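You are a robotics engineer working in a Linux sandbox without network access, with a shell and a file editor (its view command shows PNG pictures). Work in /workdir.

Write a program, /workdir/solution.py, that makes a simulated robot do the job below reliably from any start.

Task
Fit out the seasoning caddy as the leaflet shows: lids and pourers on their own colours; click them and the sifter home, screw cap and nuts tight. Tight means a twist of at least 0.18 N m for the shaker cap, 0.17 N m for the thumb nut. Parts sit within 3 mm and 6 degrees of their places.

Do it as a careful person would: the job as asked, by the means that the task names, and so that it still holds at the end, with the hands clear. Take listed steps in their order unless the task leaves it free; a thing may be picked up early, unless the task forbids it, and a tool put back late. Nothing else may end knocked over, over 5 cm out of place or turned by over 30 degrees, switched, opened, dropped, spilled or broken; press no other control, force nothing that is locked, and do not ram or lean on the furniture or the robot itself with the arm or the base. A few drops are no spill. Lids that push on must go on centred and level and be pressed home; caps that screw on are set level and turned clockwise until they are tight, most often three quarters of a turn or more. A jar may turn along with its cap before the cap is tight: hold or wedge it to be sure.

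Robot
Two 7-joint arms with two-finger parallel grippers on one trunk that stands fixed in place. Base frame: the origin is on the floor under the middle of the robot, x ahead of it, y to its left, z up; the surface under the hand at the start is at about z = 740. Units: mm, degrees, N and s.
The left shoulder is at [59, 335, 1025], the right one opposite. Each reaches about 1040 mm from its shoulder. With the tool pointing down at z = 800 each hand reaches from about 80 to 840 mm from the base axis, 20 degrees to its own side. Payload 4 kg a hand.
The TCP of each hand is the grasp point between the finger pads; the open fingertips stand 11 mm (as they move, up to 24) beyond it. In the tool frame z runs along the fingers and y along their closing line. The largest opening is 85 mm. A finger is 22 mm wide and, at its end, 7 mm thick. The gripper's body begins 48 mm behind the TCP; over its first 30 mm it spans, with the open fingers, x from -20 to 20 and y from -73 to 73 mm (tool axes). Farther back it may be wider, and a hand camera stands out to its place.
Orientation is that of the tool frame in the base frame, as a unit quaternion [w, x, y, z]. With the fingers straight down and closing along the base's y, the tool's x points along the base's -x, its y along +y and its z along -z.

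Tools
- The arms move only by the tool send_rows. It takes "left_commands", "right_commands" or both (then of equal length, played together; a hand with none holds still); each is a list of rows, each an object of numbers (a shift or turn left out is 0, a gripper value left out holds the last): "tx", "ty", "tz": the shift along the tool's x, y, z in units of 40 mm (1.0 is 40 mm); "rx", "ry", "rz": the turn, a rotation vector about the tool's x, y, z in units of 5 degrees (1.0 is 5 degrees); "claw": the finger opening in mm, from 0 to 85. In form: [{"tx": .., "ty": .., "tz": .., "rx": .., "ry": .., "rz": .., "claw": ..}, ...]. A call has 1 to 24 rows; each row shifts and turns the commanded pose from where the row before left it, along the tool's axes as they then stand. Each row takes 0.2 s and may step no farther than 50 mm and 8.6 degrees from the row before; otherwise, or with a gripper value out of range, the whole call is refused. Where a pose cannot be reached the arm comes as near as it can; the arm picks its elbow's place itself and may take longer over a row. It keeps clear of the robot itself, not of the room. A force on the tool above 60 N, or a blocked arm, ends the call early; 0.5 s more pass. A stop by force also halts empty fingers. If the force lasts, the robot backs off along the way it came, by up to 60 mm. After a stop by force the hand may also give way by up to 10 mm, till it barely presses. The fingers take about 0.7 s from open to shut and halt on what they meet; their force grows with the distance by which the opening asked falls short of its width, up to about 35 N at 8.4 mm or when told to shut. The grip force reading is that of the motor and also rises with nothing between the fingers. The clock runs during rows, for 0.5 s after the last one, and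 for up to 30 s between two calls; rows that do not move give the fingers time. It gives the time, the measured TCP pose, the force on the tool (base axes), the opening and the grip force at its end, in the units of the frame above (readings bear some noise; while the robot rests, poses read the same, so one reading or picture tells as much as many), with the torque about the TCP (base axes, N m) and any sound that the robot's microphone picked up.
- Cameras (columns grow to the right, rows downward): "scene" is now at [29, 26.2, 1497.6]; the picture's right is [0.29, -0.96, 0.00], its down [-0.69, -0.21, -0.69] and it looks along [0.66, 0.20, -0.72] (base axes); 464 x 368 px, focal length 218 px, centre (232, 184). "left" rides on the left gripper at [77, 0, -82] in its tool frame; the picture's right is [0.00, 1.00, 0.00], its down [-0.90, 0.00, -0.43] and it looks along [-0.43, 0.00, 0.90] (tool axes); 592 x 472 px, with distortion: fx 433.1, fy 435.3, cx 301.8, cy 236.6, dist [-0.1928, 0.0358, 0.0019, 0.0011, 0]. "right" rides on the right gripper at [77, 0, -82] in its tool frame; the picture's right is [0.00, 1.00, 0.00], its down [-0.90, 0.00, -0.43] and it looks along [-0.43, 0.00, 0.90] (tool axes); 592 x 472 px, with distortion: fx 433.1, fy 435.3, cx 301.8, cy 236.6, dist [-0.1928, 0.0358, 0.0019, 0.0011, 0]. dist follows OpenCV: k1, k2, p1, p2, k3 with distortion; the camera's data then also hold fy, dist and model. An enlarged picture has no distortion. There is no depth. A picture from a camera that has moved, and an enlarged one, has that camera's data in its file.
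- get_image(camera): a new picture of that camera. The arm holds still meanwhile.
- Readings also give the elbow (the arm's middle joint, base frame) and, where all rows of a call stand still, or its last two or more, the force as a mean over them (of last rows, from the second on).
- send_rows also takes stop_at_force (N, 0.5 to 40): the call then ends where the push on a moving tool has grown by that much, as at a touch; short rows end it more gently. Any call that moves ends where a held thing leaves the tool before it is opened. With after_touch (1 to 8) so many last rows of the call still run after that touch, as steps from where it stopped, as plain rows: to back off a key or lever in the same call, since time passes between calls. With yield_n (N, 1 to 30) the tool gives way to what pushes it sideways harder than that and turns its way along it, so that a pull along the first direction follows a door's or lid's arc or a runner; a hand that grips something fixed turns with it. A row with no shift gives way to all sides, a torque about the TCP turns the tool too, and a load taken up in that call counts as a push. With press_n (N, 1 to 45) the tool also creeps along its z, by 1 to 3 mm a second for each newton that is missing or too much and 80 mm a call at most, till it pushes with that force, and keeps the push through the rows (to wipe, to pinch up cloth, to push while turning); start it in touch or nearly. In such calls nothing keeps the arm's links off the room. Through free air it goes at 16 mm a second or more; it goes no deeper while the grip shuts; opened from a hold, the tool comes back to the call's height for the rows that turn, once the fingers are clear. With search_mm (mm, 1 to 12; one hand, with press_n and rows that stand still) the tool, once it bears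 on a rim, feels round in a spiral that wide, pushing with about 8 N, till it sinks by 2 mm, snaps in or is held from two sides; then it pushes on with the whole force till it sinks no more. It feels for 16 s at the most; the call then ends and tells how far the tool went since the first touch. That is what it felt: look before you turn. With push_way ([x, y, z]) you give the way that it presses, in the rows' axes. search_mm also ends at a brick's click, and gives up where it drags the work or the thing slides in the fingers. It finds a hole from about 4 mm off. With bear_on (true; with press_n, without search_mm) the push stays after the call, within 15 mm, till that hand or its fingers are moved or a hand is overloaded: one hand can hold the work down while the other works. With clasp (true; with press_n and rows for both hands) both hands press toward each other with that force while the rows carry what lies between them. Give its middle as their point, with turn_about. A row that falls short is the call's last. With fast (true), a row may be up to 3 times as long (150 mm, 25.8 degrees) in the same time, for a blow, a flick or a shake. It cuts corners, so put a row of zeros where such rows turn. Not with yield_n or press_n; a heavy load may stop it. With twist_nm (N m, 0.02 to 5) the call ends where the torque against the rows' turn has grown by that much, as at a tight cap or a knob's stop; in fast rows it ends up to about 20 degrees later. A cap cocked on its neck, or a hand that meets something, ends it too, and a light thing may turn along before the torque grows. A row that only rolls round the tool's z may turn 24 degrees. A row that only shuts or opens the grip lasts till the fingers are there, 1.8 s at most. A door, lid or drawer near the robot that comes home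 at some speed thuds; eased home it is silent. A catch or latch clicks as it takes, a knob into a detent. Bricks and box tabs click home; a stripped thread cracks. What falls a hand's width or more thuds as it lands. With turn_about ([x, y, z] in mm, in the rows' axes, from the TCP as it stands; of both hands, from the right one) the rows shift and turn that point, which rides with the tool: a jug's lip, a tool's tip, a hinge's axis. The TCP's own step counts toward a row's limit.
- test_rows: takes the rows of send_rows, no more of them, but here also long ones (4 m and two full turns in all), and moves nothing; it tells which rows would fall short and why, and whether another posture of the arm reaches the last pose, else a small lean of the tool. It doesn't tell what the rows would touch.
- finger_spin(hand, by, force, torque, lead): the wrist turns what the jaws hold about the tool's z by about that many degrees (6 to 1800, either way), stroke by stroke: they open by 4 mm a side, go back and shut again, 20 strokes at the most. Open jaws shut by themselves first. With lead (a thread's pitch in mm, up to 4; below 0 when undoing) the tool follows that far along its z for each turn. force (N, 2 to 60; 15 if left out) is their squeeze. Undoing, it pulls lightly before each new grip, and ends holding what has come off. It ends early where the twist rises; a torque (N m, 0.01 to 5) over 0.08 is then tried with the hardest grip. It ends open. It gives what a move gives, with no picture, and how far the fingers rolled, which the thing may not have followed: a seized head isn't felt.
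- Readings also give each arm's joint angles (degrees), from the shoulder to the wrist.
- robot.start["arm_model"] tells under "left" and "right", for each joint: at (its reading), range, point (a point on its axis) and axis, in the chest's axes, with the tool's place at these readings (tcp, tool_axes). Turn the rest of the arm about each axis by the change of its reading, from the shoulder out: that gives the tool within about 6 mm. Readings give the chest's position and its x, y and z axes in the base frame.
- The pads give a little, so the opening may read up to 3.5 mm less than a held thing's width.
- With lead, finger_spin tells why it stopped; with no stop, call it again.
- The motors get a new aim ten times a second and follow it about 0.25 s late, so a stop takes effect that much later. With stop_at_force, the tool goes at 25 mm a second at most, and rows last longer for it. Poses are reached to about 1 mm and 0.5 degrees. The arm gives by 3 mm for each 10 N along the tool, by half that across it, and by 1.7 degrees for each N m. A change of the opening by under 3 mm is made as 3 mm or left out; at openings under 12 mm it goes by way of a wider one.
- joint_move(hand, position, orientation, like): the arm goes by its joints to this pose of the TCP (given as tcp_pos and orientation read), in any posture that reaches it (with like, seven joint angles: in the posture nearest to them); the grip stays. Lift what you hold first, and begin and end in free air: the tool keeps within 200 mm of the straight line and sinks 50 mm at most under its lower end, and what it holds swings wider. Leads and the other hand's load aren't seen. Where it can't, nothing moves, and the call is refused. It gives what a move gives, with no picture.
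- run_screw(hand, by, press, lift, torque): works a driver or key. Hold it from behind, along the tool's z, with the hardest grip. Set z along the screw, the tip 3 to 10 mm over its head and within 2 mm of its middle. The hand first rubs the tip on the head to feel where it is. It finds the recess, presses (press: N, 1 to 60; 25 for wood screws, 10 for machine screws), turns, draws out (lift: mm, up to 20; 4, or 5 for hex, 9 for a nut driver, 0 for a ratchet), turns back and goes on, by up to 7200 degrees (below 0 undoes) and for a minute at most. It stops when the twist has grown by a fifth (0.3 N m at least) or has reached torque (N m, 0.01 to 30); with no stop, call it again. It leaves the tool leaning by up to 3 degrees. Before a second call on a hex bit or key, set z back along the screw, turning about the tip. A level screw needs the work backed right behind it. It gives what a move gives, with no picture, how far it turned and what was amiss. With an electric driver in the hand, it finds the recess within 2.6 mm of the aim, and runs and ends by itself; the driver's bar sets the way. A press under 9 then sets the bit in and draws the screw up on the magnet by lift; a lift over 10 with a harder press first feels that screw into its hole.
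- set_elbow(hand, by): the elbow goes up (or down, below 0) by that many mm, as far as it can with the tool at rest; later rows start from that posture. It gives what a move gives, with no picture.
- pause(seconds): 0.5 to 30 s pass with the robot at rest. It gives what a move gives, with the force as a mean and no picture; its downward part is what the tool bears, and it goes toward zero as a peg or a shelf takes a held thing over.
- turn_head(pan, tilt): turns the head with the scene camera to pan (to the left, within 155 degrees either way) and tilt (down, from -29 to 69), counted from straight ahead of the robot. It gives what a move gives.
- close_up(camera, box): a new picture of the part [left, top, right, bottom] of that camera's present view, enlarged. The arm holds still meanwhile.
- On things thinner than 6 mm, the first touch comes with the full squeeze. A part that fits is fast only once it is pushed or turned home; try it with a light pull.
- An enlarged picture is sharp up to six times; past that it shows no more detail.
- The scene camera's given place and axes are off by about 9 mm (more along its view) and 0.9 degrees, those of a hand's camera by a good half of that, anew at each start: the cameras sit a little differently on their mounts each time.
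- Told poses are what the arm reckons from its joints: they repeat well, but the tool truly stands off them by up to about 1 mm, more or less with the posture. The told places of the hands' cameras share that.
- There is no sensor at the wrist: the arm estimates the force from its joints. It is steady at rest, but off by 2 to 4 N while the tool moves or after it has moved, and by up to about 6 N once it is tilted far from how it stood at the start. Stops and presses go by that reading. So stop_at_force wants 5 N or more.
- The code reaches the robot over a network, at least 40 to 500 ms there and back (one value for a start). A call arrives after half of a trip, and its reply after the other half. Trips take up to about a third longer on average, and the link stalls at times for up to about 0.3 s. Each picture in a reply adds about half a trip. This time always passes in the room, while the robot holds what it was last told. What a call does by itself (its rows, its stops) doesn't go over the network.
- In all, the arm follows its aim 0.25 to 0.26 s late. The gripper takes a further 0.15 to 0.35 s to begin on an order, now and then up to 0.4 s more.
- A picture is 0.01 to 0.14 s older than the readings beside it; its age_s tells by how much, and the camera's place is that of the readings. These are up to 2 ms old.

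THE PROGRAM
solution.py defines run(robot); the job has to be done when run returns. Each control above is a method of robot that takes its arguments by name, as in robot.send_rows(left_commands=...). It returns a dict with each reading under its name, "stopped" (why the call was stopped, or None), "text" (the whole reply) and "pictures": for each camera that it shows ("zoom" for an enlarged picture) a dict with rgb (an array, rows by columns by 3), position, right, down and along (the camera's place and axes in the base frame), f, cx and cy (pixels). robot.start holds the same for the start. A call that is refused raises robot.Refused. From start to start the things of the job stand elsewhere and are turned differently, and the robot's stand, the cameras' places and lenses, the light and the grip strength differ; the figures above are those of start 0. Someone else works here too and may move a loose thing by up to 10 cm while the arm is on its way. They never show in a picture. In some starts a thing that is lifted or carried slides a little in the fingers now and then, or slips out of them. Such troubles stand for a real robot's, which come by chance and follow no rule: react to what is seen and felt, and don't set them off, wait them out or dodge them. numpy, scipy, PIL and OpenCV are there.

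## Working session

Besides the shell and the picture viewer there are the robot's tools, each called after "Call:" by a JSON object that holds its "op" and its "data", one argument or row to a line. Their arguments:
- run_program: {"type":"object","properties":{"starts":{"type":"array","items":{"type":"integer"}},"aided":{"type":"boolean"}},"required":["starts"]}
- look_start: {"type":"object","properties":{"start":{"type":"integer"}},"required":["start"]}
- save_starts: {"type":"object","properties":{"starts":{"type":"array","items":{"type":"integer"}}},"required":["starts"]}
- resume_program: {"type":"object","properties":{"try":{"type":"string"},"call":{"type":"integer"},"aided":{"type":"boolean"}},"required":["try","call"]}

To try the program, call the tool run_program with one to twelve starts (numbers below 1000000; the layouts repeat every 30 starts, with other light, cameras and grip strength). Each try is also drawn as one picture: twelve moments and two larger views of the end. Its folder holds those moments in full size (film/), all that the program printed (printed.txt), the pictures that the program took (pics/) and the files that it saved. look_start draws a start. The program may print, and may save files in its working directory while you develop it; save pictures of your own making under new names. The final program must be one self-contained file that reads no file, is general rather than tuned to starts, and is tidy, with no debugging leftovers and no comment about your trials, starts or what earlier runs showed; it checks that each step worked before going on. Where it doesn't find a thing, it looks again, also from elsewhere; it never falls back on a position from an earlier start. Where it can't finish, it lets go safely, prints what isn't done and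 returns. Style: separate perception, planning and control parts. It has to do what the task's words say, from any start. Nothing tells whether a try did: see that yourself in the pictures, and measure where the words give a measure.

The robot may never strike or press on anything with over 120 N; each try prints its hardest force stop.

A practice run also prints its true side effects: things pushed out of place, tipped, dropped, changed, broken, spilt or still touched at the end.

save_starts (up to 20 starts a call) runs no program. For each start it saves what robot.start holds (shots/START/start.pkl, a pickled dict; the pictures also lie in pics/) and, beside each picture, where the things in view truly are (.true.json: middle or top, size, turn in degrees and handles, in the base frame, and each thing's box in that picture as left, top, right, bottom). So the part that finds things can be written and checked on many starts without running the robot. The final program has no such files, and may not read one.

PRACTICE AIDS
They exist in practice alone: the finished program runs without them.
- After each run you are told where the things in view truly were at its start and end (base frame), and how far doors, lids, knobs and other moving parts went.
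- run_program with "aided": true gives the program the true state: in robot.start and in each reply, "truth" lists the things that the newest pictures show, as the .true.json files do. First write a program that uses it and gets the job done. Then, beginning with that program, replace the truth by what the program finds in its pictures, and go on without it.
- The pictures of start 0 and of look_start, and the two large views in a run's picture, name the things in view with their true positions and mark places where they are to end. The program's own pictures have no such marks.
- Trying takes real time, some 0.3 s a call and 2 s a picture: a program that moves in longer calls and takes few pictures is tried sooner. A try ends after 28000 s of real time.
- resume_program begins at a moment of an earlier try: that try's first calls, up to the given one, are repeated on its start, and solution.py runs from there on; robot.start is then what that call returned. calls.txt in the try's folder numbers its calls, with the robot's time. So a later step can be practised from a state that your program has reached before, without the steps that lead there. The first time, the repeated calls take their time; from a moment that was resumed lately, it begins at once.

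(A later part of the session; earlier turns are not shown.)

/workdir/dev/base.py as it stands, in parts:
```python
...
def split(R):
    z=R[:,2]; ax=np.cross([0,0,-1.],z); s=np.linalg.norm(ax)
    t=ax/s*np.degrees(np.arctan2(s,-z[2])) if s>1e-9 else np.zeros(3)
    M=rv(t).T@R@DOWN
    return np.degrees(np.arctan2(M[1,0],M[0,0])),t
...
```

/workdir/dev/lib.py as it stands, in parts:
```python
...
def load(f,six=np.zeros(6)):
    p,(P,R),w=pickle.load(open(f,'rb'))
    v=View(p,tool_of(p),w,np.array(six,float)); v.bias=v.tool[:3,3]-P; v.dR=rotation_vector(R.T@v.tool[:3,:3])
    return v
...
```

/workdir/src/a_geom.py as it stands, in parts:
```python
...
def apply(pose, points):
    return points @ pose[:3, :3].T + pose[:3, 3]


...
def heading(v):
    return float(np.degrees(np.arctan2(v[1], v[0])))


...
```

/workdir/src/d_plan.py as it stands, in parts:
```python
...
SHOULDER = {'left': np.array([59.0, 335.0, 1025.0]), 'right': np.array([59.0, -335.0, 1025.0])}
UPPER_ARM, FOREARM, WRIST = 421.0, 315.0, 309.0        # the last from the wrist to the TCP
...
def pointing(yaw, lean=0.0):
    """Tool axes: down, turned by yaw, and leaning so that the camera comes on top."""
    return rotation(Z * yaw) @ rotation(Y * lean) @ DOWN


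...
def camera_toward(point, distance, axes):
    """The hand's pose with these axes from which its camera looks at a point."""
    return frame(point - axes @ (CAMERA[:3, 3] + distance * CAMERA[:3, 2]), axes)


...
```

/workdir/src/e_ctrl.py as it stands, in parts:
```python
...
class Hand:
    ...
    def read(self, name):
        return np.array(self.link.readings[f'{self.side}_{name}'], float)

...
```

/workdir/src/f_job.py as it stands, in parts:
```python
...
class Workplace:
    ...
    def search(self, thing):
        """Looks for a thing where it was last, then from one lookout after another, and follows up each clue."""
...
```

```bash
cd /workdir; ls runs/033_start3; sed -n '116,146p' runs/033_start3/calls.txt | cut -c1-220; grep "^\[12[5-9]\|^\[130" runs/033_start3/log.txt | cut -c1-420; sed -n 1,175p src/d_plan.py
```

```text
calls.txt
cp0.pkl
cp1.pkl
cp2.pkl
film
film.png
log.txt
pics
printed.txt
solution.py
v
116 201.5 s send_rows
117 203.3 s send_rows
118 207.8 s send_rows
119 207.9 s get_image
120 209.5 s send_rows
121 212.9 s send_rows
122 214.5 s send_rows
123 216.3 s send_rows
124 217.1 s send_rows
125 219.4 s send_rows
126 221.4 s send_rows
127 222.2 s send_rows
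128 223.3 s send_rows
129 224.6 s send_rows
130 225.4 s send_rows
131 226.2 s send_rows
132 227.0 s send_rows
133 229.0 s send_rows
134 229.8 s send_rows
135 230.6 s send_rows
136 231.4 s send_rows
137 232.2 s send_rows
138 232.9 s send_rows
139 233.7 s send_rows
140 235.7 s send_rows
141 236.5 s send_rows
142 237.4 s send_rows
143 238.2 s send_rows
144 241.4 s send_rows
145 245.4 s send_rows
146 246.2 s send_rows
[125 p31 219s]   <send_rows> None | right hand out of reach, approached as far as the arm can: row 5 (row 5: joint 4 at its end (1 is at the shoulder); short by 6.0 mm and 0.0 degrees)
[128 p31 223s]   <send_rows> None | right hand out of reach, approached as far as the arm can: row 1 (row 1: joint 4 at its end (1 is at the shoulder); short by 28.0 mm and 5.0 degrees)
[129 p31 225s]   <send_rows> None | right hand out of reach, approached as far as the arm can: row 1 (row 1: joint 4 at its end (1 is at the shoulder); short by 28.0 mm and 5.0 degrees)
[130 p31 225s]   <send_rows> None | right hand out of reach, approached as far as the arm can: row 1 (row 1: joint 4 at its end (1 is at the shoulder); short by 31.0 mm and 5.0 degrees)
[130 p31 225s] TROUBLE the right hand fell short of its goal
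# ====================================================================== planning: the arms' ways

DOWN = np.diag([-1.0, 1.0, -1.0])
SHOULDER = {'left': np.array([59.0, 335.0, 1025.0]), 'right': np.array([59.0, -335.0, 1025.0])}
UPPER_ARM, FOREARM, WRIST = 421.0, 315.0, 309.0        # the last from the wrist to the TCP
SAG = 12.0                                             # room for a load to sink in the fingers
OTHER = {'left': 'right', 'right': 'left'}


def pointing(yaw, lean=0.0):
    """Tool axes: down, turned by yaw, and leaning so that the camera comes on top."""
    return rotation(Z * yaw) @ rotation(Y * lean) @ DOWN


def bearing(side, position):
    return heading(position[:2] - SHOULDER[side][:2])


def nearest_side(position):
    return min(SHOULDER, key=lambda side: np.linalg.norm(SHOULDER[side][:2] - position[:2]))


def easy_yaw(side, position):
    """The tool's yaw at which the arm's last joint is halfway between its stops."""
    return bearing(side, position) + (165 if side == 'left' else -165)


def coordinates(side, pose):
    """A tool pose as its position, its yaw (counted between the last joint's stops) and its tilt's x and y."""
    tilt = swing(-Z, pose[:3, 2])
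    yaw = heading((rotation(tilt).T @ pose[:3, :3] @ DOWN)[:, 0])
    return np.array([*pose[:3, 3], nearest_angle(yaw, easy_yaw(side, pose[:3, 3])), *tilt[:2]])


def pose_at(six):
    return frame(six[:3], rotation((*six[4:], 0)) @ pointing(six[3]))


def awkwardness(side, pose):
    """How far the arm's last joint is from its middle."""
    return abs(coordinates(side, pose)[3] - easy_yaw(side, pose[:3, 3]))


def reaches(side, pose):
    """Whether an arm, with its elbow up, gets to a pose with some room left in its joints."""
    span = pose[:3, 3] - WRIST * pose[:3, 2] - SHOULDER[side]
    length = np.linalg.norm(span)
    if not 280 < length < 712:
        return False
    along = (UPPER_ARM ** 2 - FOREARM ** 2 + length ** 2) / (2 * length)
    elbow = along * unit(span) + np.sqrt(UPPER_ARM ** 2 - along ** 2) * unit(Z - span * span[2] / length ** 2)
    return angle_between(span - elbow, pose[:3, 2]) < 108 and awkwardness(side, pose) < 150


def can_work_at(side, pose):
    """Whether a hand can come to a pose along its fingers, and lift something from there."""
    return all(reaches(side, at) for at in (pose, backed_off(pose, 70), shifted(pose, Z * 90)))


def paced(waypoints, step, turn_step):
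    """Coordinates at an even pace through waypoints, without the first."""
    change = np.diff(waypoints, axis=0)
    turn = np.abs(change[:, 3]) + np.linalg.norm(change[:, 4:], axis=1)
    time = np.cumsum([0, *np.maximum(np.linalg.norm(change[:, :3], axis=1) / step, turn / turn_step) + 1e-9])
    ticks = np.linspace(0, time[-1], max(int(np.ceil(time[-1] - 1e-6)), 1) + 1)[1:]
    return np.stack([np.interp(ticks, time, column) for column in np.transpose(waypoints)], 1)


def path(side, poses, step, turn_step=8.0):
    """Poses along straight moves through the given ones, without the first."""
    return [pose_at(six) for six in paced([coordinates(side, pose) for pose in poses], step, turn_step)]


def backed_off(pose, by):
    return shifted(pose, -by * pose[:3, 2])


def camera_toward(point, distance, axes):
    """The hand's pose with these axes from which its camera looks at a point."""
    return frame(point - axes @ (CAMERA[:3, 3] + distance * CAMERA[:3, 2]), axes)


def camera_over(side, spot, height):
    """The hand's pose from which its camera looks down on a spot: straight, unless that is out of reach."""
    poses = [camera_toward(np.array([spot[0], spot[1], TABLE]), height, pointing(bearing(side, spot) + 180, lean))
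             for lean in (25.5, 33, 40, 50)]
    return next((pose for pose in poses if reaches(side, pose)), poses[-1])


def obstacle_points(things):
    return np.vstack([np.zeros((0, 3))] + [apply(thing.pose, thing.model.cloud) for thing in things])


def clearance(boxes, pose, points):
    """The gap between boxes that ride with a pose and the points; gaps over 20 count as 20."""
    local = apply(inverse(pose), points)
    close = ((local > boxes[:, 0].min(0) - 20) & (local < boxes[:, 1].max(0) + 20)).all(1)
    return min(gap_to_boxes(boxes, local[close]), 20.0)


def lift_needed(boxes, pose, points, margin=14.0):
    """How far boxes that ride with a pose have to rise to pass over the points and the table."""
    corners = apply(pose, corners_of(boxes))
    under = ((points > corners.min(0) - 2 * margin) & (points < corners.max(0) + 2 * margin))[:, :2].all(1)
    enter, leave = spans_in_boxes(boxes, apply(inverse(pose), points[under]), -pose[None, 2, :3], margin)
    return max(leave[leave > enter].max(initial=-np.inf), TABLE + margin - corners[:, 2].min())


class Ground:
    """The part of the table that the things were found on, as a grid."""

    PITCH = 15.0

    def __init__(self, things):
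        places = np.array([thing.position[:2] for thing in things])
        self.low, self.high = places.min(0) - (10, 90), places.max(0) + (0, 90)
        self.nodes = np.stack(np.meshgrid(*map(np.arange, self.low, self.high, [self.PITCH] * 2)), -1).reshape(-1, 2)
        self.links = KDTree(self.nodes).sparse_distance_matrix(KDTree(self.nodes), 1.5 * self.PITCH).tocsr()

    def contains(self, points, margin):
        return bool(((points[..., :2] > self.low - margin) & (points[..., :2] < self.high + margin)).all())

    def room(self, points):
        """For each node the distance to the nearest thing."""
        return KDTree(points[:, :2]).query(self.nodes)[0]

    def track(self, start, goal, points):
        """A way between two spots that passes over free table where it can, and keeps off the front edge."""
        cost = 1 + np.clip(40 - self.room(points), 0, 30) / 6 + np.clip(self.low[0] + 40 - self.nodes[:, 0], 0, 40) / 15
        first, node = KDTree(self.nodes).query([start, goal])[1]
        before = csgraph.dijkstra(self.links.multiply(cost), indices=first, return_predecessors=True)[1]
        track = [goal]
        while node != first and before[node] != first:
            node = before[node]
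            track.append(self.nodes[node])
        track = np.array([start, *reversed(track)])
        for _ in range(4):
            track[1:-1] = (track[:-2] + track[1:-1] + track[2:]) / 3
        return track

    def free_spots(self, points, near, side):
        """Roomy places, apart from each other and not far from `near`, for that hand and the left one."""
        worth = np.minimum(self.room(points), 100) - np.linalg.norm(self.nodes - near[:2], axis=1) / 12
        worth[self.nodes[:, 0] < self.low[0] + 40] = -np.inf
        for shoulder, reach in ((SHOULDER['left'], 740), (SHOULDER[side], 740 if side == 'left' else 700)):
            worth[np.linalg.norm(self.nodes - shoulder[:2], axis=1) > reach] = -np.inf
        spots = []
        while len(spots) < 6 and np.isfinite(worth.max()):
            spots.append(np.array([*self.nodes[worth.argmax()], TABLE]))
            worth[np.linalg.norm(self.nodes - spots[-1][:2], axis=1) < 70] = -np.inf
        return spots


def route(side, start, goal, bodies, points, track=None):
    """Poses that lead a hand over everything, from straight above the start to straight above the goal.

    bodies: the hand and its load, each as boxes and their pose in the tool frame.
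    track: a way across the table for the last of the bodies, along which it stays low.
    """
    ends = np.array([coordinates(side, start), coordinates(side, goal)])
    if track is None:
        way = np.vstack([ends[:1], paced(ends, 15, 8)])
    else:
        done = np.cumsum([0, *np.linalg.norm(np.diff(track, axis=0), axis=1) + 1e-6])
        share = np.linspace(0, 1, max(len(track), len(paced(ends, 15, 8)) + 1))
        way = ends[0] + share[:, None] * (ends[1] - ends[0])
        on_track = np.stack([np.interp(share, done / done[-1], column) for column in track.T], 1)
        way[:, :2] += on_track - np.array([(pose_at(six) @ bodies[-1][1])[:2, 3] for six in way])
    least = way[:, 2] + [max(lift_needed(boxes, pose_at(six) @ at, points) for boxes, at in bodies) for six in way]
    least = np.maximum(least, way[:, 2]) if track is None else least + SAG
    least[[0, -1]] = np.maximum(least[[0, -1]], ends[:, 2])
    apart = np.abs(np.subtract.outer(*[np.arange(len(way))] * 2))
    way[:, 2] = (least - 12 * np.maximum(apart - 2, 0)).max(1)
    return [pose_at(six) for six in way]
```

```bash
cd /workdir; for s in 1 10; do echo "== $s"; awk '/step 17/{f=1} f' runs/033_start$s/log.txt | grep "force\| nut \[\|TROUBLE\|====\|heard" | sed 's/^\[\([0-9]*\) p\([0-9]*\) [0-9]*s\]/\1/; s/  */ /g; s/(.caddy tray., //' | cut -c1-130 | head -95; done
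```

```text
== 1
567 =========== step 17 thumb nut call 567 real 1355
573 refresh thumb nut [0.08 0.39 0. ] 0.00 0.87
577 refresh thumb nut [-0.13 -0.08 0. ] 0.00 0.78
593 refresh thumb nut [-0.24 0.23 0. ] 0.00 0.71
606 nut [-10.27 150.88 40.97] 0.77 [ 0.2 -0.6 -0.3] [[612.0, 222.0, 764.0], -86.0, 0)]
619 nut [-10.29 150.64 39.13] 0.78 [ 0.8 -0.5 0.2] [[612.0, 221.0, 764.0], -86.0, 0)]
631 nut [-11.21 150.01 36.73] 0.72 [ 0.9 -0.9 0. ] [[611.0, 221.0, 764.0], -86.0, 0)]
640 force 36.8 [0.01 0.05 0.07 0.32 0.35 0.31 0.28]
646 force 0.0 [-0.32 -0.14 -0.07 -0.08 -0.04]
651 nut [-11.31 149.96 36.29] 0.65 [0.2 0.2 0. ] [[611.0, 221.0, 764.0], -86.0, 0)]
660 force 36.2 [ 0.29 0.12 -0.1 0.02 0.03 -0.06 0.15]
666 force 0.0 [0.09 0.08 0.11 0.05 0.03]
669 nut [-11.08 150.17 36.71] 0.66 [ 0.9 -0.4 -0.1] [[611.0, 221.0, 764.0], -86.0, 0)]
678 force 37.0 [ 0.27 0.16 0.17 0.02 0.07 -0.07 0.22]
684 force 0.1 [ 0.13 0.01 -0.07 -0.1 -0.22]
687 nut [-11.03 150.12 37.02] 0.71 [-0.1 -0.8 -1.3] [[611.0, 221.0, 764.0], -86.0, 0)]
696 force 36.5 [ 0.25 0.2 0.29 0.22 0.13 -0.01 0.06]
702 force 0.0 [-0.02 -0.11 -0. -0.09 0.03]
707 nut [-10.76 150.28 37.19] 0.76 [-0.6 -0.8 0.1] [[611.0, 221.0, 764.0], -86.0, 0)]
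716 force 37.4 [ 0.34 0.1 0.21 0.05 0.36 0.12 -0.08]
722 force 0.1 [ 0.03 0.06 -0.01 -0.04 -0.08]
727 nut [-10.55 150.39 37.43] 0.74 [-0.4 0.1 -1.5] [[611.0, 221.0, 764.0], -86.0, 0)]
736 force 37.1 [ 0.36 0.34 0.32 0.22 0.28 0.21 -0.01]
742 force 0.0 [-0.01 0.02 -0.06 -0.17 0.02]
743 =========== step 18 thumb nut call 743 real 1824
749 refresh thumb nut [-0.05 0.63 0. ] 0.00 0.79
753 refresh thumb nut [ 0.69 -0.08 0. ] 0.00 0.81
769 refresh thumb nut [-0.97 -0.38 0. ] 0.00 0.74
782 nut [ 8.71 -150.13 41.02] 0.25 [-1.1 1.7 -0.7] [[612.0, 221.0, 764.0], -86.0, 0)]
795 nut [ 8.81 -149.98 38.73] 0.16 [-0.8 -0.4 -0.2] [[613.0, 221.0, 764.0], -85.0, 0)]
808 nut [ 8.26 -150.68 35.44] 0.61 [-0.8 0.1 0.4] [[611.0, 219.0, 764.0], -87.0, 0)]
818 force 36.3 [-0.01 -0.05 -0.12 0.14 0.07 0.22 0.32]
824 force 0.0 [ 0.03 -0.12 0.06 0.04 -0.07]
829 nut [ 8.99 -150.3 36.04] 0.67 [-0.9 -0.7 0.5] [[611.0, 220.0, 764.0], -86.0, 0)]
838 force 37.0 [ 0.27 0.25 0.16 0.02 -0.16 0.11 0.33]
844 force 0.0 [ 0.06 -0.04 0.06 -0.29 0.05]
847 nut [ 9.09 -150.15 36.05] 0.66 [-0.9 0.4 0.9] [[611.0, 220.0, 764.0], -87.0, 0)]
856 force 37.1 [ 0.13 0.02 0.07 -0.04 -0.01 0.08 0.32]
862 force 0.0 [-0.11 0.03 -0.02 0.01 -0.07]
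865 nut [ 9.4 -149.92 35.86] 0.65 [-0.5 -0.6 -0.7] [[612.0, 220.0, 764.0], -86.0, 0)]
874 force 36.8 [ 0.21 0.15 0.14 0.21 -0.04 -0.06 0.17]
880 force 0.0 [-0.06 0.04 -0.04 -0.03 0.01]
885 nut [ 9.28 -150.05 35.91] 0.66 [-1.2 0.5 0.4] [[612.0, 220.0, 764.0], -87.0, 0)]
894 force 36.9 [ 0.31 0.29 0.19 0.02 0. -0.01 0.16]
900 force 0.1 [ 0.11 0.02 -0.05 -0.15 -0.01]
905 nut [ 9.07 -150.24 36.12] 0.67 [ 0.9 0. -0.4] [[612.0, 220.0, 764.0], -87.0, 0)]
914 force 36.7 [ 0.14 0.14 0.11 0.09 0.02 -0.1 0.07]
920 force 0.2 [-0.09 -0.06 0.03 0.01 0.09]
925 nut [ 9.28 -150.06 35.91] 0.63 [-0.4 1.2 0. ] [[612.0, 220.0, 764.0], -87.0, 0)]
934 force 36.9 [ 0.24 0.28 0.23 0.07 -0. -0.05 0.36]
940 force 0.1 [ 0.07 0.09 0.08 0.03 -0.04]
945 nut [ 9.23 -150.05 36.38] 0.70 [-0.8 -1. -1. ] [[612.0, 220.0, 764.0], -87.0, 0)]
954 force 37.3 [ 0.29 0.08 0.06 0.13 -0. -0.24 0.15]
960 force 0.0 [ 0.04 0.2 -0.02 -0.08 -0.06]
960 TROUBLE it did not get tight
968 refresh thumb nut [0.75 0.44 0. ] 0.00 0.76
981 nut [ 8.19 -149.67 37.19] 0.36 [-0.5 0. -0.8] [[613.0, 222.0, 764.0], -87.0, 0)]
991 force 36.8 [ 0.16 0.15 0.18 0.22 0.04 -0.06 0.11]
997 force 0.1 [ 0.07 -0.14 -0.01 0.02 -0.08]
1009 nut [ 8.93 -149.45 36.33] 0.72 [-0.3 -0.1 0.3] [[614.0, 220.0, 764.0], -87.0, 0)]
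1019 force 36.9 [ 0.27 0.18 0.14 0.1 0.1 0.06 -0.06]
1025 force 0.2 [-0.11 -0.02 0.13 -0.03 0.04]
1037 nut [ 8.74 -149.69 35.92] 0.70 [-0.7 -0.6 -0.4] [[615.0, 219.0, 764.0], -87.0, 0)]
1047 force 36.9 [ 0.1 0.18 0.06 0.14 0.04 0.14 -0.1 ]
1053 force 0.1 [0.17 0.14 0.09 0.13 0.09]
1058 nut [ 7.96 -149.87 37.29] 0.79 [-1.5 0.6 0.1] [[614.0, 220.0, 764.0], -88.0, 0)]
1067 force 36.7 [ 0.45 0.24 0.13 0.1 0.1 -0. 0. ]
1073 force 0.0 [ 0.12 0.12 -0.14 -0.09 0.07]
1076 nut [ 8.56 -149.37 37.05] 0.78 [-1.3 -0.5 0.9] [[615.0, 221.0, 764.0], -88.0, 0)]
1085 force 36.4 [ 0.34 0.29 0.3 0.26 0.3 0.12 -0.01]
1091 force 0.1 [-0.02 -0.09 -0.14 0.11 0.03]
1094 nut [ 7.96 -149.71 37.35] 0.79 [-1.3 0.5 -1.3] [[614.0, 221.0, 764.0], -88.0, 0)]
1103 force 36.8 [ 0.41 0.32 0.25 0. -0.13 -0.11 -0.09]
1109 force 0.0 [ 0. -0.05 0.05 0.05 -0.02]
1114 nut [ 8.43 -149.34 37.36] 0.80 [-0.6 0.3 -0.8] [[615.0, 221.0, 764.0], -88.0, 0)]
1123 force 37.3 [ 0.44 0.31 0.23 0.08 0.06 0.12 -0.05]
1129 force 0.0 [-0.16 0.09 -0. -0.1 -0.08]
1134 nut [ 8.13 -149.82 36.72] 0.37 [-0.8 0.7 -0.1] [[615.0, 222.0, 764.0], -88.0, 0)]
1143 force 37.0 [ 0.47 0.26 0.23 0.26 0.09 -0.05 -0.05]
1149 force 0.0 [-0.04 0.05 -0.02 -0.14 -0.09]
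1154 nut [ 8.99 -148.75 37.52] 0.76 [-1. 0.7 -1.4] [[615.0, 222.0, 764.0], -88.0, 0)]
1163 force 36.7 [ 0.43 0.35 0.37 0.25 0.16 -0.05 0.11]
1169 force 0.1 [-0.1 0.07 0.09 -0.04 -0.01]
1174 nut [ 8.58 -149.13 37.66] 0.82 [-2.3 -0.1 -0.5] [[616.0, 221.0, 764.0], -88.0, 0)]
1183 force 37.0 [0.3 0.32 0.26 0.25 0.15 0.07 0.02]
1189 force 0.0 [-0.03 -0.1 -0.16 -0.13 0.06]
1190 =========== step 19 None call 1190 real 2838
== 10
676 =========== step 17 thumb nut call 676 real 1829
686 refresh thumb nut [-0.31 -0.07 0. ] 0.00 0.69
701 refresh thumb nut [-0.03 0.54 0. ] -0.00 0.59
714 nut [-36.28 145.85 40.71] 0.58 [ 0.9 -0.8 1.2] [[595.0, 202.0, 764.0], -76.0, 0)]
727 nut [-36.11 146.13 38.81] 0.60 [-0.3 -0.4 1.1] [[595.0, 203.0, 764.0], -76.0, 0)]
740 nut [-35.82 146.45 36.69] 0.56 [-0.3 -0.2 1.7] [[595.0, 203.0, 764.0], -76.0, 0)]
750 force 29.0 [-0.1 -0.11 -0.19 0. 0.11 0.04 0.19]
756 force 0.0 [-0.16 -0.16 -0.2 -0.23 -0.22]
761 nut [-35.59 146.78 36.49] 0.52 [-0.9 -1.6 0.1] [[595.0, 203.0, 764.0], -76.0, 0)]
770 force 29.3 [ 0.06 0.02 -0.01 -0.05 -0.12 -0.11 0.16]
776 force 0.0 [-0.01 -0.04 -0.27 -0.19 -0.15]
779 nut [-35.56 146.91 36.49] 0.53 [ 0.7 -1.6 0.8] [[595.0, 204.0, 764.0], -77.0, 0)]
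788 force 28.1 [ 0.17 0.03 -0. -0.02 -0.06 -0.07 0.24]
794 force 0.1 [ 0.06 -0.12 -0.33 -0.18 -0.14]
797 nut [-35.66 146.79 36.77] 0.57 [ 0.5 -0.1 -0.2] [[595.0, 203.0, 764.0], -76.0, 0)]
806 force 28.9 [ 0. 0.09 0.07 -0.05 -0.03 -0.09 0.07]
812 force 0.1 [-0.12 -0.14 -0.05 -0.03 -0.14]
817 nut [-35.67 146.74 36.54] 0.54 [-0.7 -1.3 1.1] [[594.0, 203.0, 764.0], -77.0, 0)]
826 force 29.5 [ 0.23 0.13 0.12 0.01 -0.02 -0.08 -0.04]
832 force 0.0 [-0.02 -0.29 -0.09 -0.12 -0.18]
837 nut [-35.66 146.78 36.87] 0.57 [-0.5 -2.1 1.3] [[594.0, 203.0, 764.0], -77.0, 0)]
846 force 28.7 [ 0.16 0.14 0.01 0.07 0.1 0.1 -0.01]
852 force 0.1 [-0.11 -0.17 -0.01 -0.1 -0.08]
857 nut [-35.9 146.16 36.37] 0.22 [ 0.5 -0.8 0.3] [[594.0, 203.0, 764.0], -77.0, 0)]
866 force 28.9 [ 0.23 0.17 0.14 0.09 0.11 0.07 -0.06]
872 force 0.1 [-0.08 -0.09 -0.12 -0.12 -0.17]
877 nut [-35.6 146.55 37.37] 0.32 [-0.7 0.7 2. ] [[594.0, 203.0, 764.0], -77.0, 0)]
886 force 28.7 [ 0.02 0.03 0.06 -0. -0.05 -0.08 -0.08]
892 force 0.0 [-0.09 -0.06 -0.15 -0.1 -0.2 ]
892 TROUBLE it did not get tight
900 refresh thumb nut [0.69 0.23 0. ] -0.00 0.57
913 nut [-32.2 147.93 37.41] 0.56 [-0.5 -1. 1.5] [[593.0, 204.0, 764.0], -78.0, 0)]
923 force 28.9 [ 0.25 0.16 0.17 0.05 0.03 0.01 -0.05]
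929 force 0.0 [-0.11 -0.09 -0.18 -0.12 -0.19]
941 nut [-32.45 147.23 36.88] 0.18 [-0.5 -1.1 1.4] [[591.0, 203.0, 764.0], -77.0, 0)]
951 force 28.6 [ 0.07 0.16 0.16 0.15 0.09 -0.08 -0.12]
957 force 0.1 [-0.22 -0.03 -0.06 -0.11 -0.01]
969 nut [-32.56 147.09 36.27] 0.17 [-0.4 0.6 1.2] [[590.0, 203.0, 764.0], -77.0, 0)]
979 force 28.9 [ 0.05 0.04 -0.14 -0.02 0.12 0.1 0.05]
985 force 0.1 [-0.24 -0.26 -0.18 -0.22 -0.09]
990 nut [-32.52 147.42 35.94] 0.50 [-0.7 -0.8 1.2] [[591.0, 204.0, 764.0], -78.0, 0)]
999 force 28.4 [ 0.14 0.18 0.03 0.05 0.02 -0.08 -0.18]
1005 force 0.1 [-0.21 -0.32 -0.18 -0.1 -0. ]
1008 nut [-32.85 146.83 35.88] 0.46 [1.7 0.8 1.3] [[590.0, 204.0, 764.0], -78.0, 0)]
1017 force 28.5 [ 0. -0.01 -0.03 -0.12 -0.15 -0.16 -0.19]
1023 force 0.0 [-0.29 -0.32 -0.3 -0.21 -0.27]
1026 nut [-32.87 146.95 36.17] 0.49 [-0.3 -0.3 -0.2] [[591.0, 204.0, 764.0], -78.0, 0)]
1035 force 28.8 [ 0.14 0.17 0.12 0.03 -0.06 -0.12 -0.16]
1041 force 0.1 [-0.23 -0.11 -0.21 -0.29 -0.11]
1046 nut [-32.84 147.04 36.39] 0.55 [-0.7 -0.1 -0.3] [[590.0, 203.0, 764.0], -78.0, 0)]
1055 force 29.5 [ 0.12 0.16 0.14 0.16 -0.04 -0.12 -0.06]
1061 force 0.0 [-0.15 -0.07 -0.02 -0.14 -0.15]
1066 nut [-32.57 147.4 36.29] 0.52 [ 0.8 -1.9 0.1] [[590.0, 204.0, 764.0], -78.0, 0)]
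1075 force 28.6 [ 0.02 -0.02 -0.09 0.08 0.04 -0.01 -0.05]
1081 force 0.1 [-0.19 -0.2 -0.12 -0.21 -0.24]
1086 nut [-32.44 147.54 36.58] 0.56 [ 1.1 -0.1 0.6] [[590.0, 204.0, 764.0], -79.0, 0)]
1095 force 28.8 [ 0.07 -0. 0.07 0.05 0.08 0.02 0.03]
1101 force 0.1 [-0.17 -0.14 -0.16 -0.21 -0.2 ]
1102 =========== step 18 thumb nut call 1102 real 2934
1112 refresh thumb nut [-0.25 1.24 0. ] 0.00 0.70
1131 refresh thumb nut [ 0.1 -0.85 0. ] -0.00 0.63
1144 nut [ 31.02 -147.17 40.83] 0.61 [0.3 0.1 0.7] [[591.0, 204.0, 764.0], -78.0, 0)]
1157 nut [ 30.99 -147.05 38.72] 0.59 [-0.3 -0.3 -1.3] [[591.0, 204.0, 764.0], -78.0, 0)]
1172 nut [ 29.64 -148.47 37.29] 0.61 [-0.5 0.4 -1.1] [[590.0, 203.0, 764.0], -79.0, 0)]
1181 force 28.5 [-0. -0.13 -0.13 0.02 -0.03 0.24 0.09]
1187 force 0.0 [-0.21 -0.16 -0.08 -0.04 -0.1 ]
1192 nut [ 29.79 -148.31 37.16] 0.56 [-0.8 0. 1.5] [[590.0, 203.0, 764.0], -79.0, 0)]
1201 force 28.9 [-0. -0.05 -0.14 -0.15 -0.1 0.06 -0.01]
1207 force 0.1 [-0.25 -0.21 -0.21 -0.11 -0.05]
1210 nut [ 30.16 -147.98 36.7 ] 0.59 [ 0.9 -0.3 -0.2] [[591.0, 203.0, 764.0], -79.0, 0)]
1219 force 29.1 [ 0.01 0. -0.2 -0.22 -0.08 0.03 0.19]
1225 force 0.1 [-0.31 -0.36 -0.27 -0.23 -0.14]
1228 nut [ 30.32 -147.75 36.81] 0.60 [-0.4 0.3 1. ] [[591.0, 203.0, 764.0], -79.0, 0)]
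1237 force 29.1 [-0.02 0.02 -0.07 -0.17 -0.09 0.12 0.2 ]
1243 force 0.0 [-0.14 -0.22 -0.09 -0.11 -0.1 ]
1248 nut [ 30.45 -147.48 37.01] 0.59 [ 0.1 -1.1 0.9] [[591.0, 204.0, 764.0], -79.0, 0)]
1257 force 29.0 [-0.12 -0.1 -0.16 -0.09 -0.14 -0.02 0.18]
1263 force 0.2 [-0.24 -0.13 -0.21 -0.21 -0.17]
1268 nut [ 30.88 -147.06 37.33] 0.58 [-0.2 0. 0.8] [[591.0, 205.0, 764.0], -79.0, 0)]
1277 force 28.5 [-0. -0.09 -0.09 -0.17 -0.13 0.04 0.05]
1283 force 0.1 [-0.3 -0.11 -0.08 -0.16 -0.17]
1288 nut [ 30.08 -147.75 37.68] 0.60 [-0.7 1.1 0.6] [[591.0, 204.0, 764.0], -79.0, 0)]
1298 force 28.5 [ 0.07 -0.08 -0.18 -0.22 -0.29 0.02 0.19]
1304 force 0.1 [-0.08 -0.13 -0.15 -0.25 -0.19]
1309 nut [ 30.04 -147.81 37.65] 0.61 [-0.1 -0.5 1.6] [[591.0, 204.0, 764.0], -79.0, 0)]
1318 force 28.5 [ 0.09 0.06 0.05 -0.06 -0.18 -0.09 0.13]
1324 force 0.0 [-0.14 -0.12 -0.18 -0.16 -0.13]
1324 TROUBLE it did not get tight
1332 refresh thumb nut [0.08 0.8 0. ] -0.00 0.63
1347 nut [ 28.65 -146.88 37.03] 0.61 [0.2 0. 0.7] [[592.0, 205.0, 764.0], -80.0, 0)]
1356 force 28.3 [-0.04 0.04 -0.02 -0.04 -0.21 -0.19 0.05]
1362 force 0.1 [-0.19 -0.19 -0.13 -0.23 -0.14]
1376 nut [ 28.81 -146.68 37.18] 0.60 [1.4 1.1 0.9] [[593.0, 205.0, 764.0], -80.0, 0)]
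1385 force 29.0 [-0.01 0.06 0.11 0.01 -0.05 -0.17 -0.02]
1391 force 0.0 [-0.09 -0.22 -0.25 -0.19 -0. ]
```

```bash
cd /workdir; cat > tmp/p.py <<'E'
import re,numpy as np
np.set_printoptions(precision=2,suppress=True,linewidth=200)
for s in (0,1,4,5,6,7,8,9,10):
    L=open(f'runs/033_start{s}/log.txt').read().split('\n'); step=None; out={}; prev=None; g=0
    for l in L:
        m=re.search(r'step (\d+)',l)
        if m and '=====' in l: step=int(m.group(1))
        m=re.search(r' force (\S+) \[(.*)\]',l)
        if m and 'send_rows' not in l:
            v=np.array(m.group(2).split(),float)
            if len(v)==7: prev=v; g=m.group(1)
            else:
                d=(prev-v.mean())*(1 if step>9 else -1)
                out.setdefault(step,[]).append((np.convolve(d,np.ones(3)/3,'valid').max(),d.mean(),v.std(ddof=1)))
    print('start',s,'grip',g, 'crack' if any('crack' in l for l in L) else '')
    for k,o in out.items():
        o=np.array(o); print('  ',k,o[:14,0],'mean %.2f sd %.2f'%(o[:,1].mean(),o[:,2].mean()))
E
python3 tmp/p.py; cat runs/033_start10/printed.txt | head -30; python3 - <<'E'
import pickle,glob
d=pickle.load(open(glob.glob('/workdir/shots/*/start.pkl')[0],'rb'))
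for j in d['arm_model']['right']['joints'] if 'joints' in d['arm_model']['right'] else d['arm_model']['right'].items(): print(j)
E
```

```text
start 0 grip 34.9 
   9 [0.57 0.34 0.33] mean 0.34 sd 0.01
   17 [0.33 0.3  0.33 0.12 0.18 0.23] mean 0.17 sd 0.06
   18 [0.1  0.33 0.33] mean 0.19 sd 0.07
start 1 grip 37.0 
   9 [0.36 0.57] mean 0.40 sd 0.01
   17 [0.46 0.03 0.25 0.28 0.22 0.38] mean 0.19 sd 0.08
   18 [0.22 0.26 0.16 0.18 0.28 0.13 0.2  0.13 0.21 0.19 0.   0.26 0.33 0.32] mean 0.14 sd 0.08
start 4 grip 30.9 
   9 [0.51 0.56] mean 0.43 sd 0.02
   17 [0.02 0.23 0.28 0.38] mean 0.17 sd 0.06
   18 [ 0.22  0.12  0.01  0.05  0.08  0.18 -0.01  0.12  0.21  0.16  0.19  0.14  0.26  0.17] mean 0.10 sd 0.08
start 5 grip 28.8 
   9 [0.26 0.48 0.57] mean 0.32 sd 0.01
   17 [0.33 0.16 0.19 0.25] mean 0.16 sd 0.08
   18 [0.29 0.31] mean 0.25 sd 0.09
start 6 grip 35.2 
   9 [0.46 0.34] mean 0.31 sd 0.01
   17 [ 0.34  0.08  0.01  0.05  0.29 -0.01  0.24  0.27  0.24  0.26  0.16  0.23  0.16  0.46] mean 0.14 sd 0.08
   18 [0.17 0.34 0.44] mean 0.23 sd 0.08
start 7 grip 29.8 
   9 [0.22 0.63 0.29 0.33 0.22 0.41] mean 0.25 sd 0.02
   17 [0.17 0.16 0.16 0.14 0.15 0.16 0.27 0.25 0.29 0.28] mean 0.14 sd 0.04
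   18 [0.09 0.31 0.25 0.28 0.28] mean 0.18 sd 0.03
start 8 grip 42.9 
   9 [0.59 0.67] mean 0.42 sd 0.02
   17 [0.09 0.45 0.54] mean 0.26 sd 0.05
   18 [0.22 0.39 0.53] mean 0.29 sd 0.10
start 9 grip 32.0 
   9 [0.42 0.15 0.29 0.44] mean 0.25 sd 0.01
   17 [0.2  0.26 0.18 0.2  0.18 0.28 0.24 0.24 0.16 0.25 0.29 0.31 0.27 0.34] mean 0.16 sd 0.07
   18 [0.1  0.34 0.25] mean 0.19 sd 0.06
start 10 grip 28.9 
   9 [0.37 0.3  0.29] mean 0.25 sd 0.02
   17 [0.31 0.16 0.21 0.15 0.3  0.2  0.3  0.16 0.33 0.24 0.29 0.28 0.26 0.33] mean 0.18 sd 0.07
   18 [ 0.22  0.15  0.31  0.21  0.2   0.15  0.13  0.21  0.17  0.21  0.15 -0.01  0.18  0.08] mean 0.13 sd 0.06
Setback with the short divider: the left hand was stopped in row 6 (left hand): the held thing left the tool.
Setback with the thumb nut: it did not get tight.
Setback with the thumb nut: it did not get tight.
Setback with the thumb nut: it did not get tight.
Setback with the thumb nut: it did not get tight.
The caddy is fitted out.
('at', [-35.73, 31.95, -75.8, 82.69, 30.95, 88.74, 141.64])
('range', [[-175.0, 175.0], [-126.0, 126.0], [-175.0, 175.0], [2.0, 145.0], [-175.0, 175.0], [-117.0, 117.0], [-175.0, 175.0]])
('point', [[60.0, -330.0, -128.4], [56.9, -334.4, 0.0], [143.5, -404.5, 178.5], [230.5, -465.2, 360.3], [390.6, -331.5, 359.2], [473.5, -265.6, 357.0], [473.7, -265.5, 189.6]])
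('axis', [[0.0, 0.0, 1.0], [0.5839, 0.8118, 0.0], [-0.4296, 0.309, -0.8485], [-0.5246, 0.6795, 0.513], [-0.7838, -0.6207, 0.0207], [-0.6209, 0.7839, -0.0014], [-0.0018, 0.0003, 1.0]])
('slides', [False, False, False, False, False, False, False])
('tcp', [473.9, -265.6, 47.5])
('tool_axes', [[-1.0, -0.0003, -0.0018], [-0.0003, 1.0, -0.0003], [0.0018, -0.0003, -1.0]])
```

```bash
cd /workdir; for s in 4 6; do echo "== $s"; awk -v k=$([ $s = 4 ] && echo "step 18" | tr ' ' '.' || echo step.17) '$0~k{f=1} f' runs/033_start$s/log.txt | grep "force\| nut \[\|TROUBLE\|====\|heard\|send_rows" | sed 's/^\[\([0-9]*\) p\([0-9]*\) [0-9]*s\]/\1/; s/  */ /g; s/(.caddy tray., //' | cut -c1-130 | head -42; done; grep -h "heard" runs/033_start*/log.txt | sed 's/.*heard/heard/' | cut -c1-60 | sort | uniq -c | sort -rn | head
```

```text
== 4
723 =========== step 18 thumb nut call 723 real 1850
733 refresh thumb nut [-0.16 0.43 0. ] 0.00 0.74
752 refresh thumb nut [-0.32 -0.07 0. ] -0.00 0.69
765 nut [ -9.16 -149.63 40.08] 0.28 [-3. -0.7 1. ] [[587.0, 198.0, 764.0], -93.0, 0)]
778 nut [ -8.77 -149.42 39.35] 0.35 [-2.3 -1.5 0.4] [[587.0, 198.0, 764.0], -93.0, 0)]
790 <send_rows> stopped in row 1 (left hand): the held thing left the tool; the commanded pose is now the measured one | stopped i
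793 nut [ -9.17 -149.71 35.67] 0.28 [-3.2 1.5 1.9] [[587.0, 199.0, 764.0], -93.0, 0)]
802 force 31.0 [-0.05 -0.01 -0.06 -0.04 0.09 0.21 0.03]
808 force 0.1 [-0.13 -0.07 -0.16 -0.04 -0.17]
813 nut [ -9.23 -150. 37.63] 0.79 [-3. 1.7 0.5] [[587.0, 198.0, 764.0], -94.0, 0)]
822 force 30.7 [ 0.12 0.06 -0.09 -0.13 -0.18 0.29 0.22]
828 force 0.1 [-0.04 0.03 0.09 0.03 -0.15]
831 nut [ -8.91 -150.06 37.31] 0.74 [-1.5 1.8 -0.3] [[587.0, 198.0, 764.0], -94.0, 0)]
840 force 30.8 [ 0.01 -0.1 -0.2 -0.12 -0.14 -0.04 0.09]
846 force 0.0 [-0.17 -0.02 -0.12 0.14 -0.05]
849 nut [ -8.65 -149.78 37.35] 0.71 [-4. -0.8 1. ] [[587.0, 198.0, 764.0], -94.0, 0)]
858 force 31.3 [-0.02 -0.04 -0.03 -0.15 -0.17 -0.16 0.12]
864 force 0.0 [-0.18 -0.08 -0.11 -0.04 -0.01]
869 nut [ -8.58 -149.79 37.1 ] 0.69 [-1. -0.6 0.4] [[587.0, 198.0, 764.0], -94.0, 0)]
878 force 30.9 [-0.08 -0.04 0.08 0.03 -0.05 -0.13 0.02]
884 force 0.0 [-0.18 -0.18 0.07 0.03 -0.04]
889 nut [ -8.97 -150.11 37.14] 0.70 [-2.1 0.6 0.8] [[587.0, 198.0, 764.0], -94.0, 0)]
898 force 20.9 [ 0.2 0.11 0.03 0.1 -0.12 -0.07 -0.01]
904 force 0.1 [ 0.04 0.06 0.01 -0.26 -0.17]
909 nut [ -8.98 -149.55 36.17] 0.50 [-2.6 0.2 1.4] [[588.0, 198.0, 764.0], -94.0, 0)]
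918 force 21.2 [ 0.11 0.13 -0.29 0.04 -0.13 -0.1 -0.01]
924 force 0.1 [-0.01 0.04 0. -0.08 0.03]
929 nut [ -8.91 -149.49 36.21] 0.51 [-3.7 -0.7 0.4] [[588.0, 198.0, 764.0], -94.0, 0)]
938 force 21.5 [-0.02 -0. 0.12 0.06 -0.04 -0.07 -0.22]
944 force 0.1 [-0.04 -0.04 -0.08 0.05 -0.18]
944 TROUBLE it did not get tight
952 refresh thumb nut [ 0.81 -0.33 0. ] -0.00 0.67
965 nut [ -9.09 -149.84 36.32] 0.30 [-2.7 -0.8 0.7] [[589.0, 197.0, 764.0], -94.0, 0)]
975 force 30.5 [ 0.21 -0.09 0.23 0.09 0.06 -0.08 -0.04]
981 force 0.0 [-0.13 -0.01 -0.11 -0.13 -0.04]
993 nut [ -9.44 -150.07 36.41] 0.28 [-2.1 0.9 -0.8] [[588.0, 196.0, 764.0], -95.0, 0)]
1002 force 30.7 [ 0.1 0.11 0.08 0.09 0.13 0.01 -0.13]
1008 force 0.0 [-0.05 -0.04 -0.11 -0.12 0.03]
1020 nut [ -9.41 -150.07 36.21] 0.18 [-3. -1.6 0.3] [[587.0, 197.0, 764.0], -96.0, 0)]
1030 force 30.8 [ 0.15 0.13 -0.04 -0.01 -0.08 -0.06 -0.14]
1036 force 0.1 [-0.16 -0.08 -0.17 -0.01 -0.13]
1041 nut [ -8.84 -150.12 37.23] 0.71 [-0.9 -0.6 1.1] [[590.0, 197.0, 764.0], -94.0, 0)]
== 6
626 =========== step 17 thumb nut call 626 real 1601
636 refresh thumb nut [0.09 0.06 0. ] 0.00 0.84
651 refresh thumb nut [-0.36 0.13 0. ] 0.00 0.66
664 nut [ -6.76 150.74 40.49] 0.72 [-0.4 0.9 -1.2] [[613.0, 214.0, 764.0], -87.0, 0)]
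676 nut [ -7. 150.04 38.32] 0.19 [-0.5 1.1 -1.2] [[614.0, 214.0, 764.0], -88.0, 0)]
689 nut [ -6.42 150.87 36.47] 0.70 [ 0.2 -0.3 -0.9] [[613.0, 214.0, 764.0], -87.0, 0)]
699 force 36.0 [0.12 0.28 0.03 0.25 0.42 0.38 0.58]
705 force 0.1 [0.11 0.16 0.11 0.1 0.1 ]
710 nut [ -7.18 150.43 35.53] 0.60 [ 0.1 0.6 -1.9] [[612.0, 214.0, 764.0], -87.0, 0)]
719 force 35.1 [0.3 0.29 0.15 0.06 0.05 0.43 0.29]
725 force 0.1 [0.27 0.14 0.19 0.15 0.14]
728 nut [ -6.9 150.54 35.78] 0.64 [ 0. 1.2 -2. ] [[613.0, 214.0, 764.0], -87.0, 0)]
737 force 36.1 [0.18 0.29 0.06 0.16 0.03 0.2 0.26]
743 force 0.1 [0.23 0.23 0.18 0.08 0.1 ]
746 nut [ -6.59 150.87 36.05] 0.64 [-1.3 0.5 -0.7] [[613.0, 214.0, 764.0], -87.0, 0)]
755 force 36.0 [0.21 0.24 0.02 0.2 0.12 0.15 0.31]
761 force 0.1 [0.26 0.04 0.22 0.2 0.01]
766 nut [ -6.34 151.03 36.45] 0.70 [ 0.7 -0.4 -0.4] [[613.0, 214.0, 764.0], -87.0, 0)]
775 force 35.9 [ 0.3 0.35 0.3 0.14 0.08 -0.04 0.25]
781 force 0.0 [ 0.07 0.11 0.07 0.11 -0.22]
786 nut [ -6.67 150.65 36.63] 0.71 [ 0. 0.4 -1.4] [[613.0, 214.0, 764.0], -87.0, 0)]
795 force 25.5 [0.25 0.14 0.19 0.16 0.07 0.14 0.19]
801 force 0.1 [0.36 0.21 0.16 0.17 0.12]
806 nut [ -6.81 150.34 36.92] 0.73 [ 0.2 2.1 -2. ] [[613.0, 213.0, 764.0], -88.0, 0)]
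815 force 25.6 [ 0.25 0.28 0.28 0.36 0.32 0.03 -0.08]
821 force 0.0 [ 0.19 0.09 -0. 0.02 0.08]
826 nut [ -6.71 150.33 37.48] 0.74 [ 1.2 1.3 -1.7] [[613.0, 213.0, 764.0], -88.0, 0)]
835 force 35.7 [0.32 0.43 0.33 0.23 0.36 0.14 0.06]
841 force 0.2 [0.16 0.05 0.02 0.03 0.18]
841 TROUBLE it did not get tight
849 refresh thumb nut [0.35 0.02 0. ] 0.00 0.70
862 nut [ -5.17 150.87 37.6 ] 0.71 [-0.1 -0.3 -1.4] [[613.0, 213.0, 764.0], -88.0, 0)]
872 force 36.1 [0.4 0.37 0.22 0.31 0.08 0.04 0.17]
878 force 0.0 [-0.01 0.04 0.14 0.19 0.11]
888 <send_rows> stopped in row 5 (left hand): the held thing left the tool; the commanded pose is now the measured one | stopped i
892 nut [ -6.3 150.27 36.38] 0.69 [-0.8 0.6 -0.2] [[612.0, 213.0, 764.0], -88.0, 0)]
901 force 36.1 [ 0.44 0.28 0.4 0.35 0.03 0.29 -0.12]
907 force 0.1 [ 0.13 0.16 -0.05 0.1 0.23]
919 nut [ -5.95 150.05 36.54] 0.23 [ 0.8 0.3 -0.6] [[613.0, 214.0, 764.0], -89.0, 0)]
929 force 35.4 [0.46 0.35 0.15 0.36 0.21 0.24 0.13]
935 force 0.0 [0.12 0.18 0.17 0.2 0.12]
940 nut [ -6.43 150.17 35.39] 0.64 [ 1.5 0.8 -2.3] [[611.0, 214.0, 764.0], -88.0, 0)]
     54 heard: snap
```

```bash
cd /workdir; cat dev/lib.py | head -30; cat > tmp/p.py <<'E'
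exec(open('/workdir/dev/lib.py').read())
import glob
for s in (0,1,3,4,5,6,7,8,9,10):
    d=pickle.load(open(f'runs/033_start{s}/cp0.pkl','rb')); T=d['poses'][0]; out=[]
    for pt,way,lean,dist in (((0,0,51),45,70,300),((36,0,51),45,70,300),((150,0,48),97,55,260),((150,0,48),42,60,260),((-150,0,48),32,70,330)):
        axes=pointing(heading(T[:3,1])+way+180,lean); p=camera_toward(apply(T,np.array(pt,float)),dist,axes)
        out.append(np.linalg.norm(p[:3,3]-WRIST*p[:3,2]-SHOULDER['right']))
    print(s,T[:2,3].round(),round(heading(T[:3,0])),np.round(out))
E
python3 tmp/p.py; cat src/a_geom.py | grep "^def\|^[A-Z]"
```

```text
import glob,pickle,time,sys,os
def note(*a): pass
exec(''.join(open(f).read() for f in sorted(glob.glob('/workdir/src/[a-e]_*.py'))))
np.set_printoptions(suppress=True,precision=2,linewidth=170)
def load(f,six=np.zeros(6)):
    p,(P,R),w=pickle.load(open(f,'rb'))
    v=View(p,tool_of(p),w,np.array(six,float)); v.bias=v.tool[:3,3]-P; v.dR=rotation_vector(R.T@v.tool[:3,:3])
    return v
def overlay(v,items,others=()):
    im=v.rgb[...,::-1].copy()
    for model,pose in items:
        P,_=visible_contour(v,model,pose,others)
        for u in v.project(P): cv2.circle(im,tuple(np.round(u*16).astype(int)),9,(255,255,0),-1,cv2.LINE_AA,4)
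    return im
def sheet(ims,out,cols=3,scale=1):
    ims=[cv2.resize(i,(int(592*scale),int(472*scale)),interpolation=cv2.INTER_AREA) for i in ims]
    while len(ims)%cols: ims.append(np.zeros_like(ims[0]))
    cv2.imwrite(out,np.vstack([np.hstack(ims[i:i+cols]) for i in range(0,len(ims),cols)]))
MODELS=[TRAY,HANDLE,LONG_DIVIDER,SHORT_DIVIDER,SHORT_DIVIDER,CRUET,CRUET,SHAKER,POURER,POURER,SIFTER,CAP,POT,POT,POT,LID,LID,LID,NUT,NUT]
COLS='walnut walnut bamboo bamboo bamboo black green red black green dotted red blue pink yellow blue pink yellow brass brass'.split()
def rec(run,n):
    d=pickle.load(open(f'/workdir/runs/{run}/v/{n:03d}.pkl','rb')); rgb=cv2.imread(f'/workdir/runs/{run}/v/{n:03d}.png')[...,::-1].copy()
    v=View(dict(rgb=rgb,f=d['focal'][0],fy=d['focal'][1],cx=d['centre'][0]+.5,cy=d['centre'][1]+.5,dist=d['lens']),d['tool'],d['opening'],d['mount'])
    v.things=[Thing(str(i),m,c) for i,(m,c) in enumerate(zip(MODELS,COLS))]
    for t,p in zip(v.things,d['poses']): t.pose=p
    v.load=d['load']; v.grip=d['grip']
    if v.load is not None: v.things[v.load].pose=v.tool@v.grip
    return v
0 [569. 214.] -77 [320. 310. 673. 338. 389.]
1 [605. 223.] -87 [333. 312. 625. 319. 461.]
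3 [578. 202.] -96 [306. 274. 514. 255. 492.]
4 [590. 194.] -95 [304. 275. 534. 261. 481.]
5 [602. 219.] -97 [335. 304. 529. 282. 522.]
6 [605. 210.] -88 [322. 300. 608. 305. 459.]
7 [617. 197.] -95 [323. 295. 565. 286. 488.]
8 [562. 212.] -98 [311. 277. 483. 249. 511.]
9 [597. 191.] -104 [333. 298. 459. 261. 543.]
10 [590. 204.] -76 [337. 331. 701. 363. 384.]
Sections: geometry, models of the parts, perception, planning, control, and the job itself.
Lengths are in mm, angles in degrees; a pose is a 4 x 4 matrix.
TABLE = 740.0
X, Y, Z = np.eye(3)
def rotation(vector):
def rotation_vector(matrix):
def frame(position=(0, 0, 0), axes=np.eye(3)):
def offset(six):
def standing(position, yaw=0.0):
def shifted(pose, by):
def turned(pose, vector, pivot):
def inverse(pose):
def apply(pose, points):
def unit(v):
def heading(v):
def angle_between(a, b):
def swing(a, b):
def nearest_angle(angle, to, period=360):
def circle(count, start=0.0):
def line(a, b, spacing):
def box(xs, ys, zs):
def corners_of(boxes):
def box_points(corners, spacing=4.0):
def spans_in_boxes(boxes, points, rays, margin):
def cut_by_boxes(boxes, points, eye, margin):
def gap_to_boxes(boxes, points):
```

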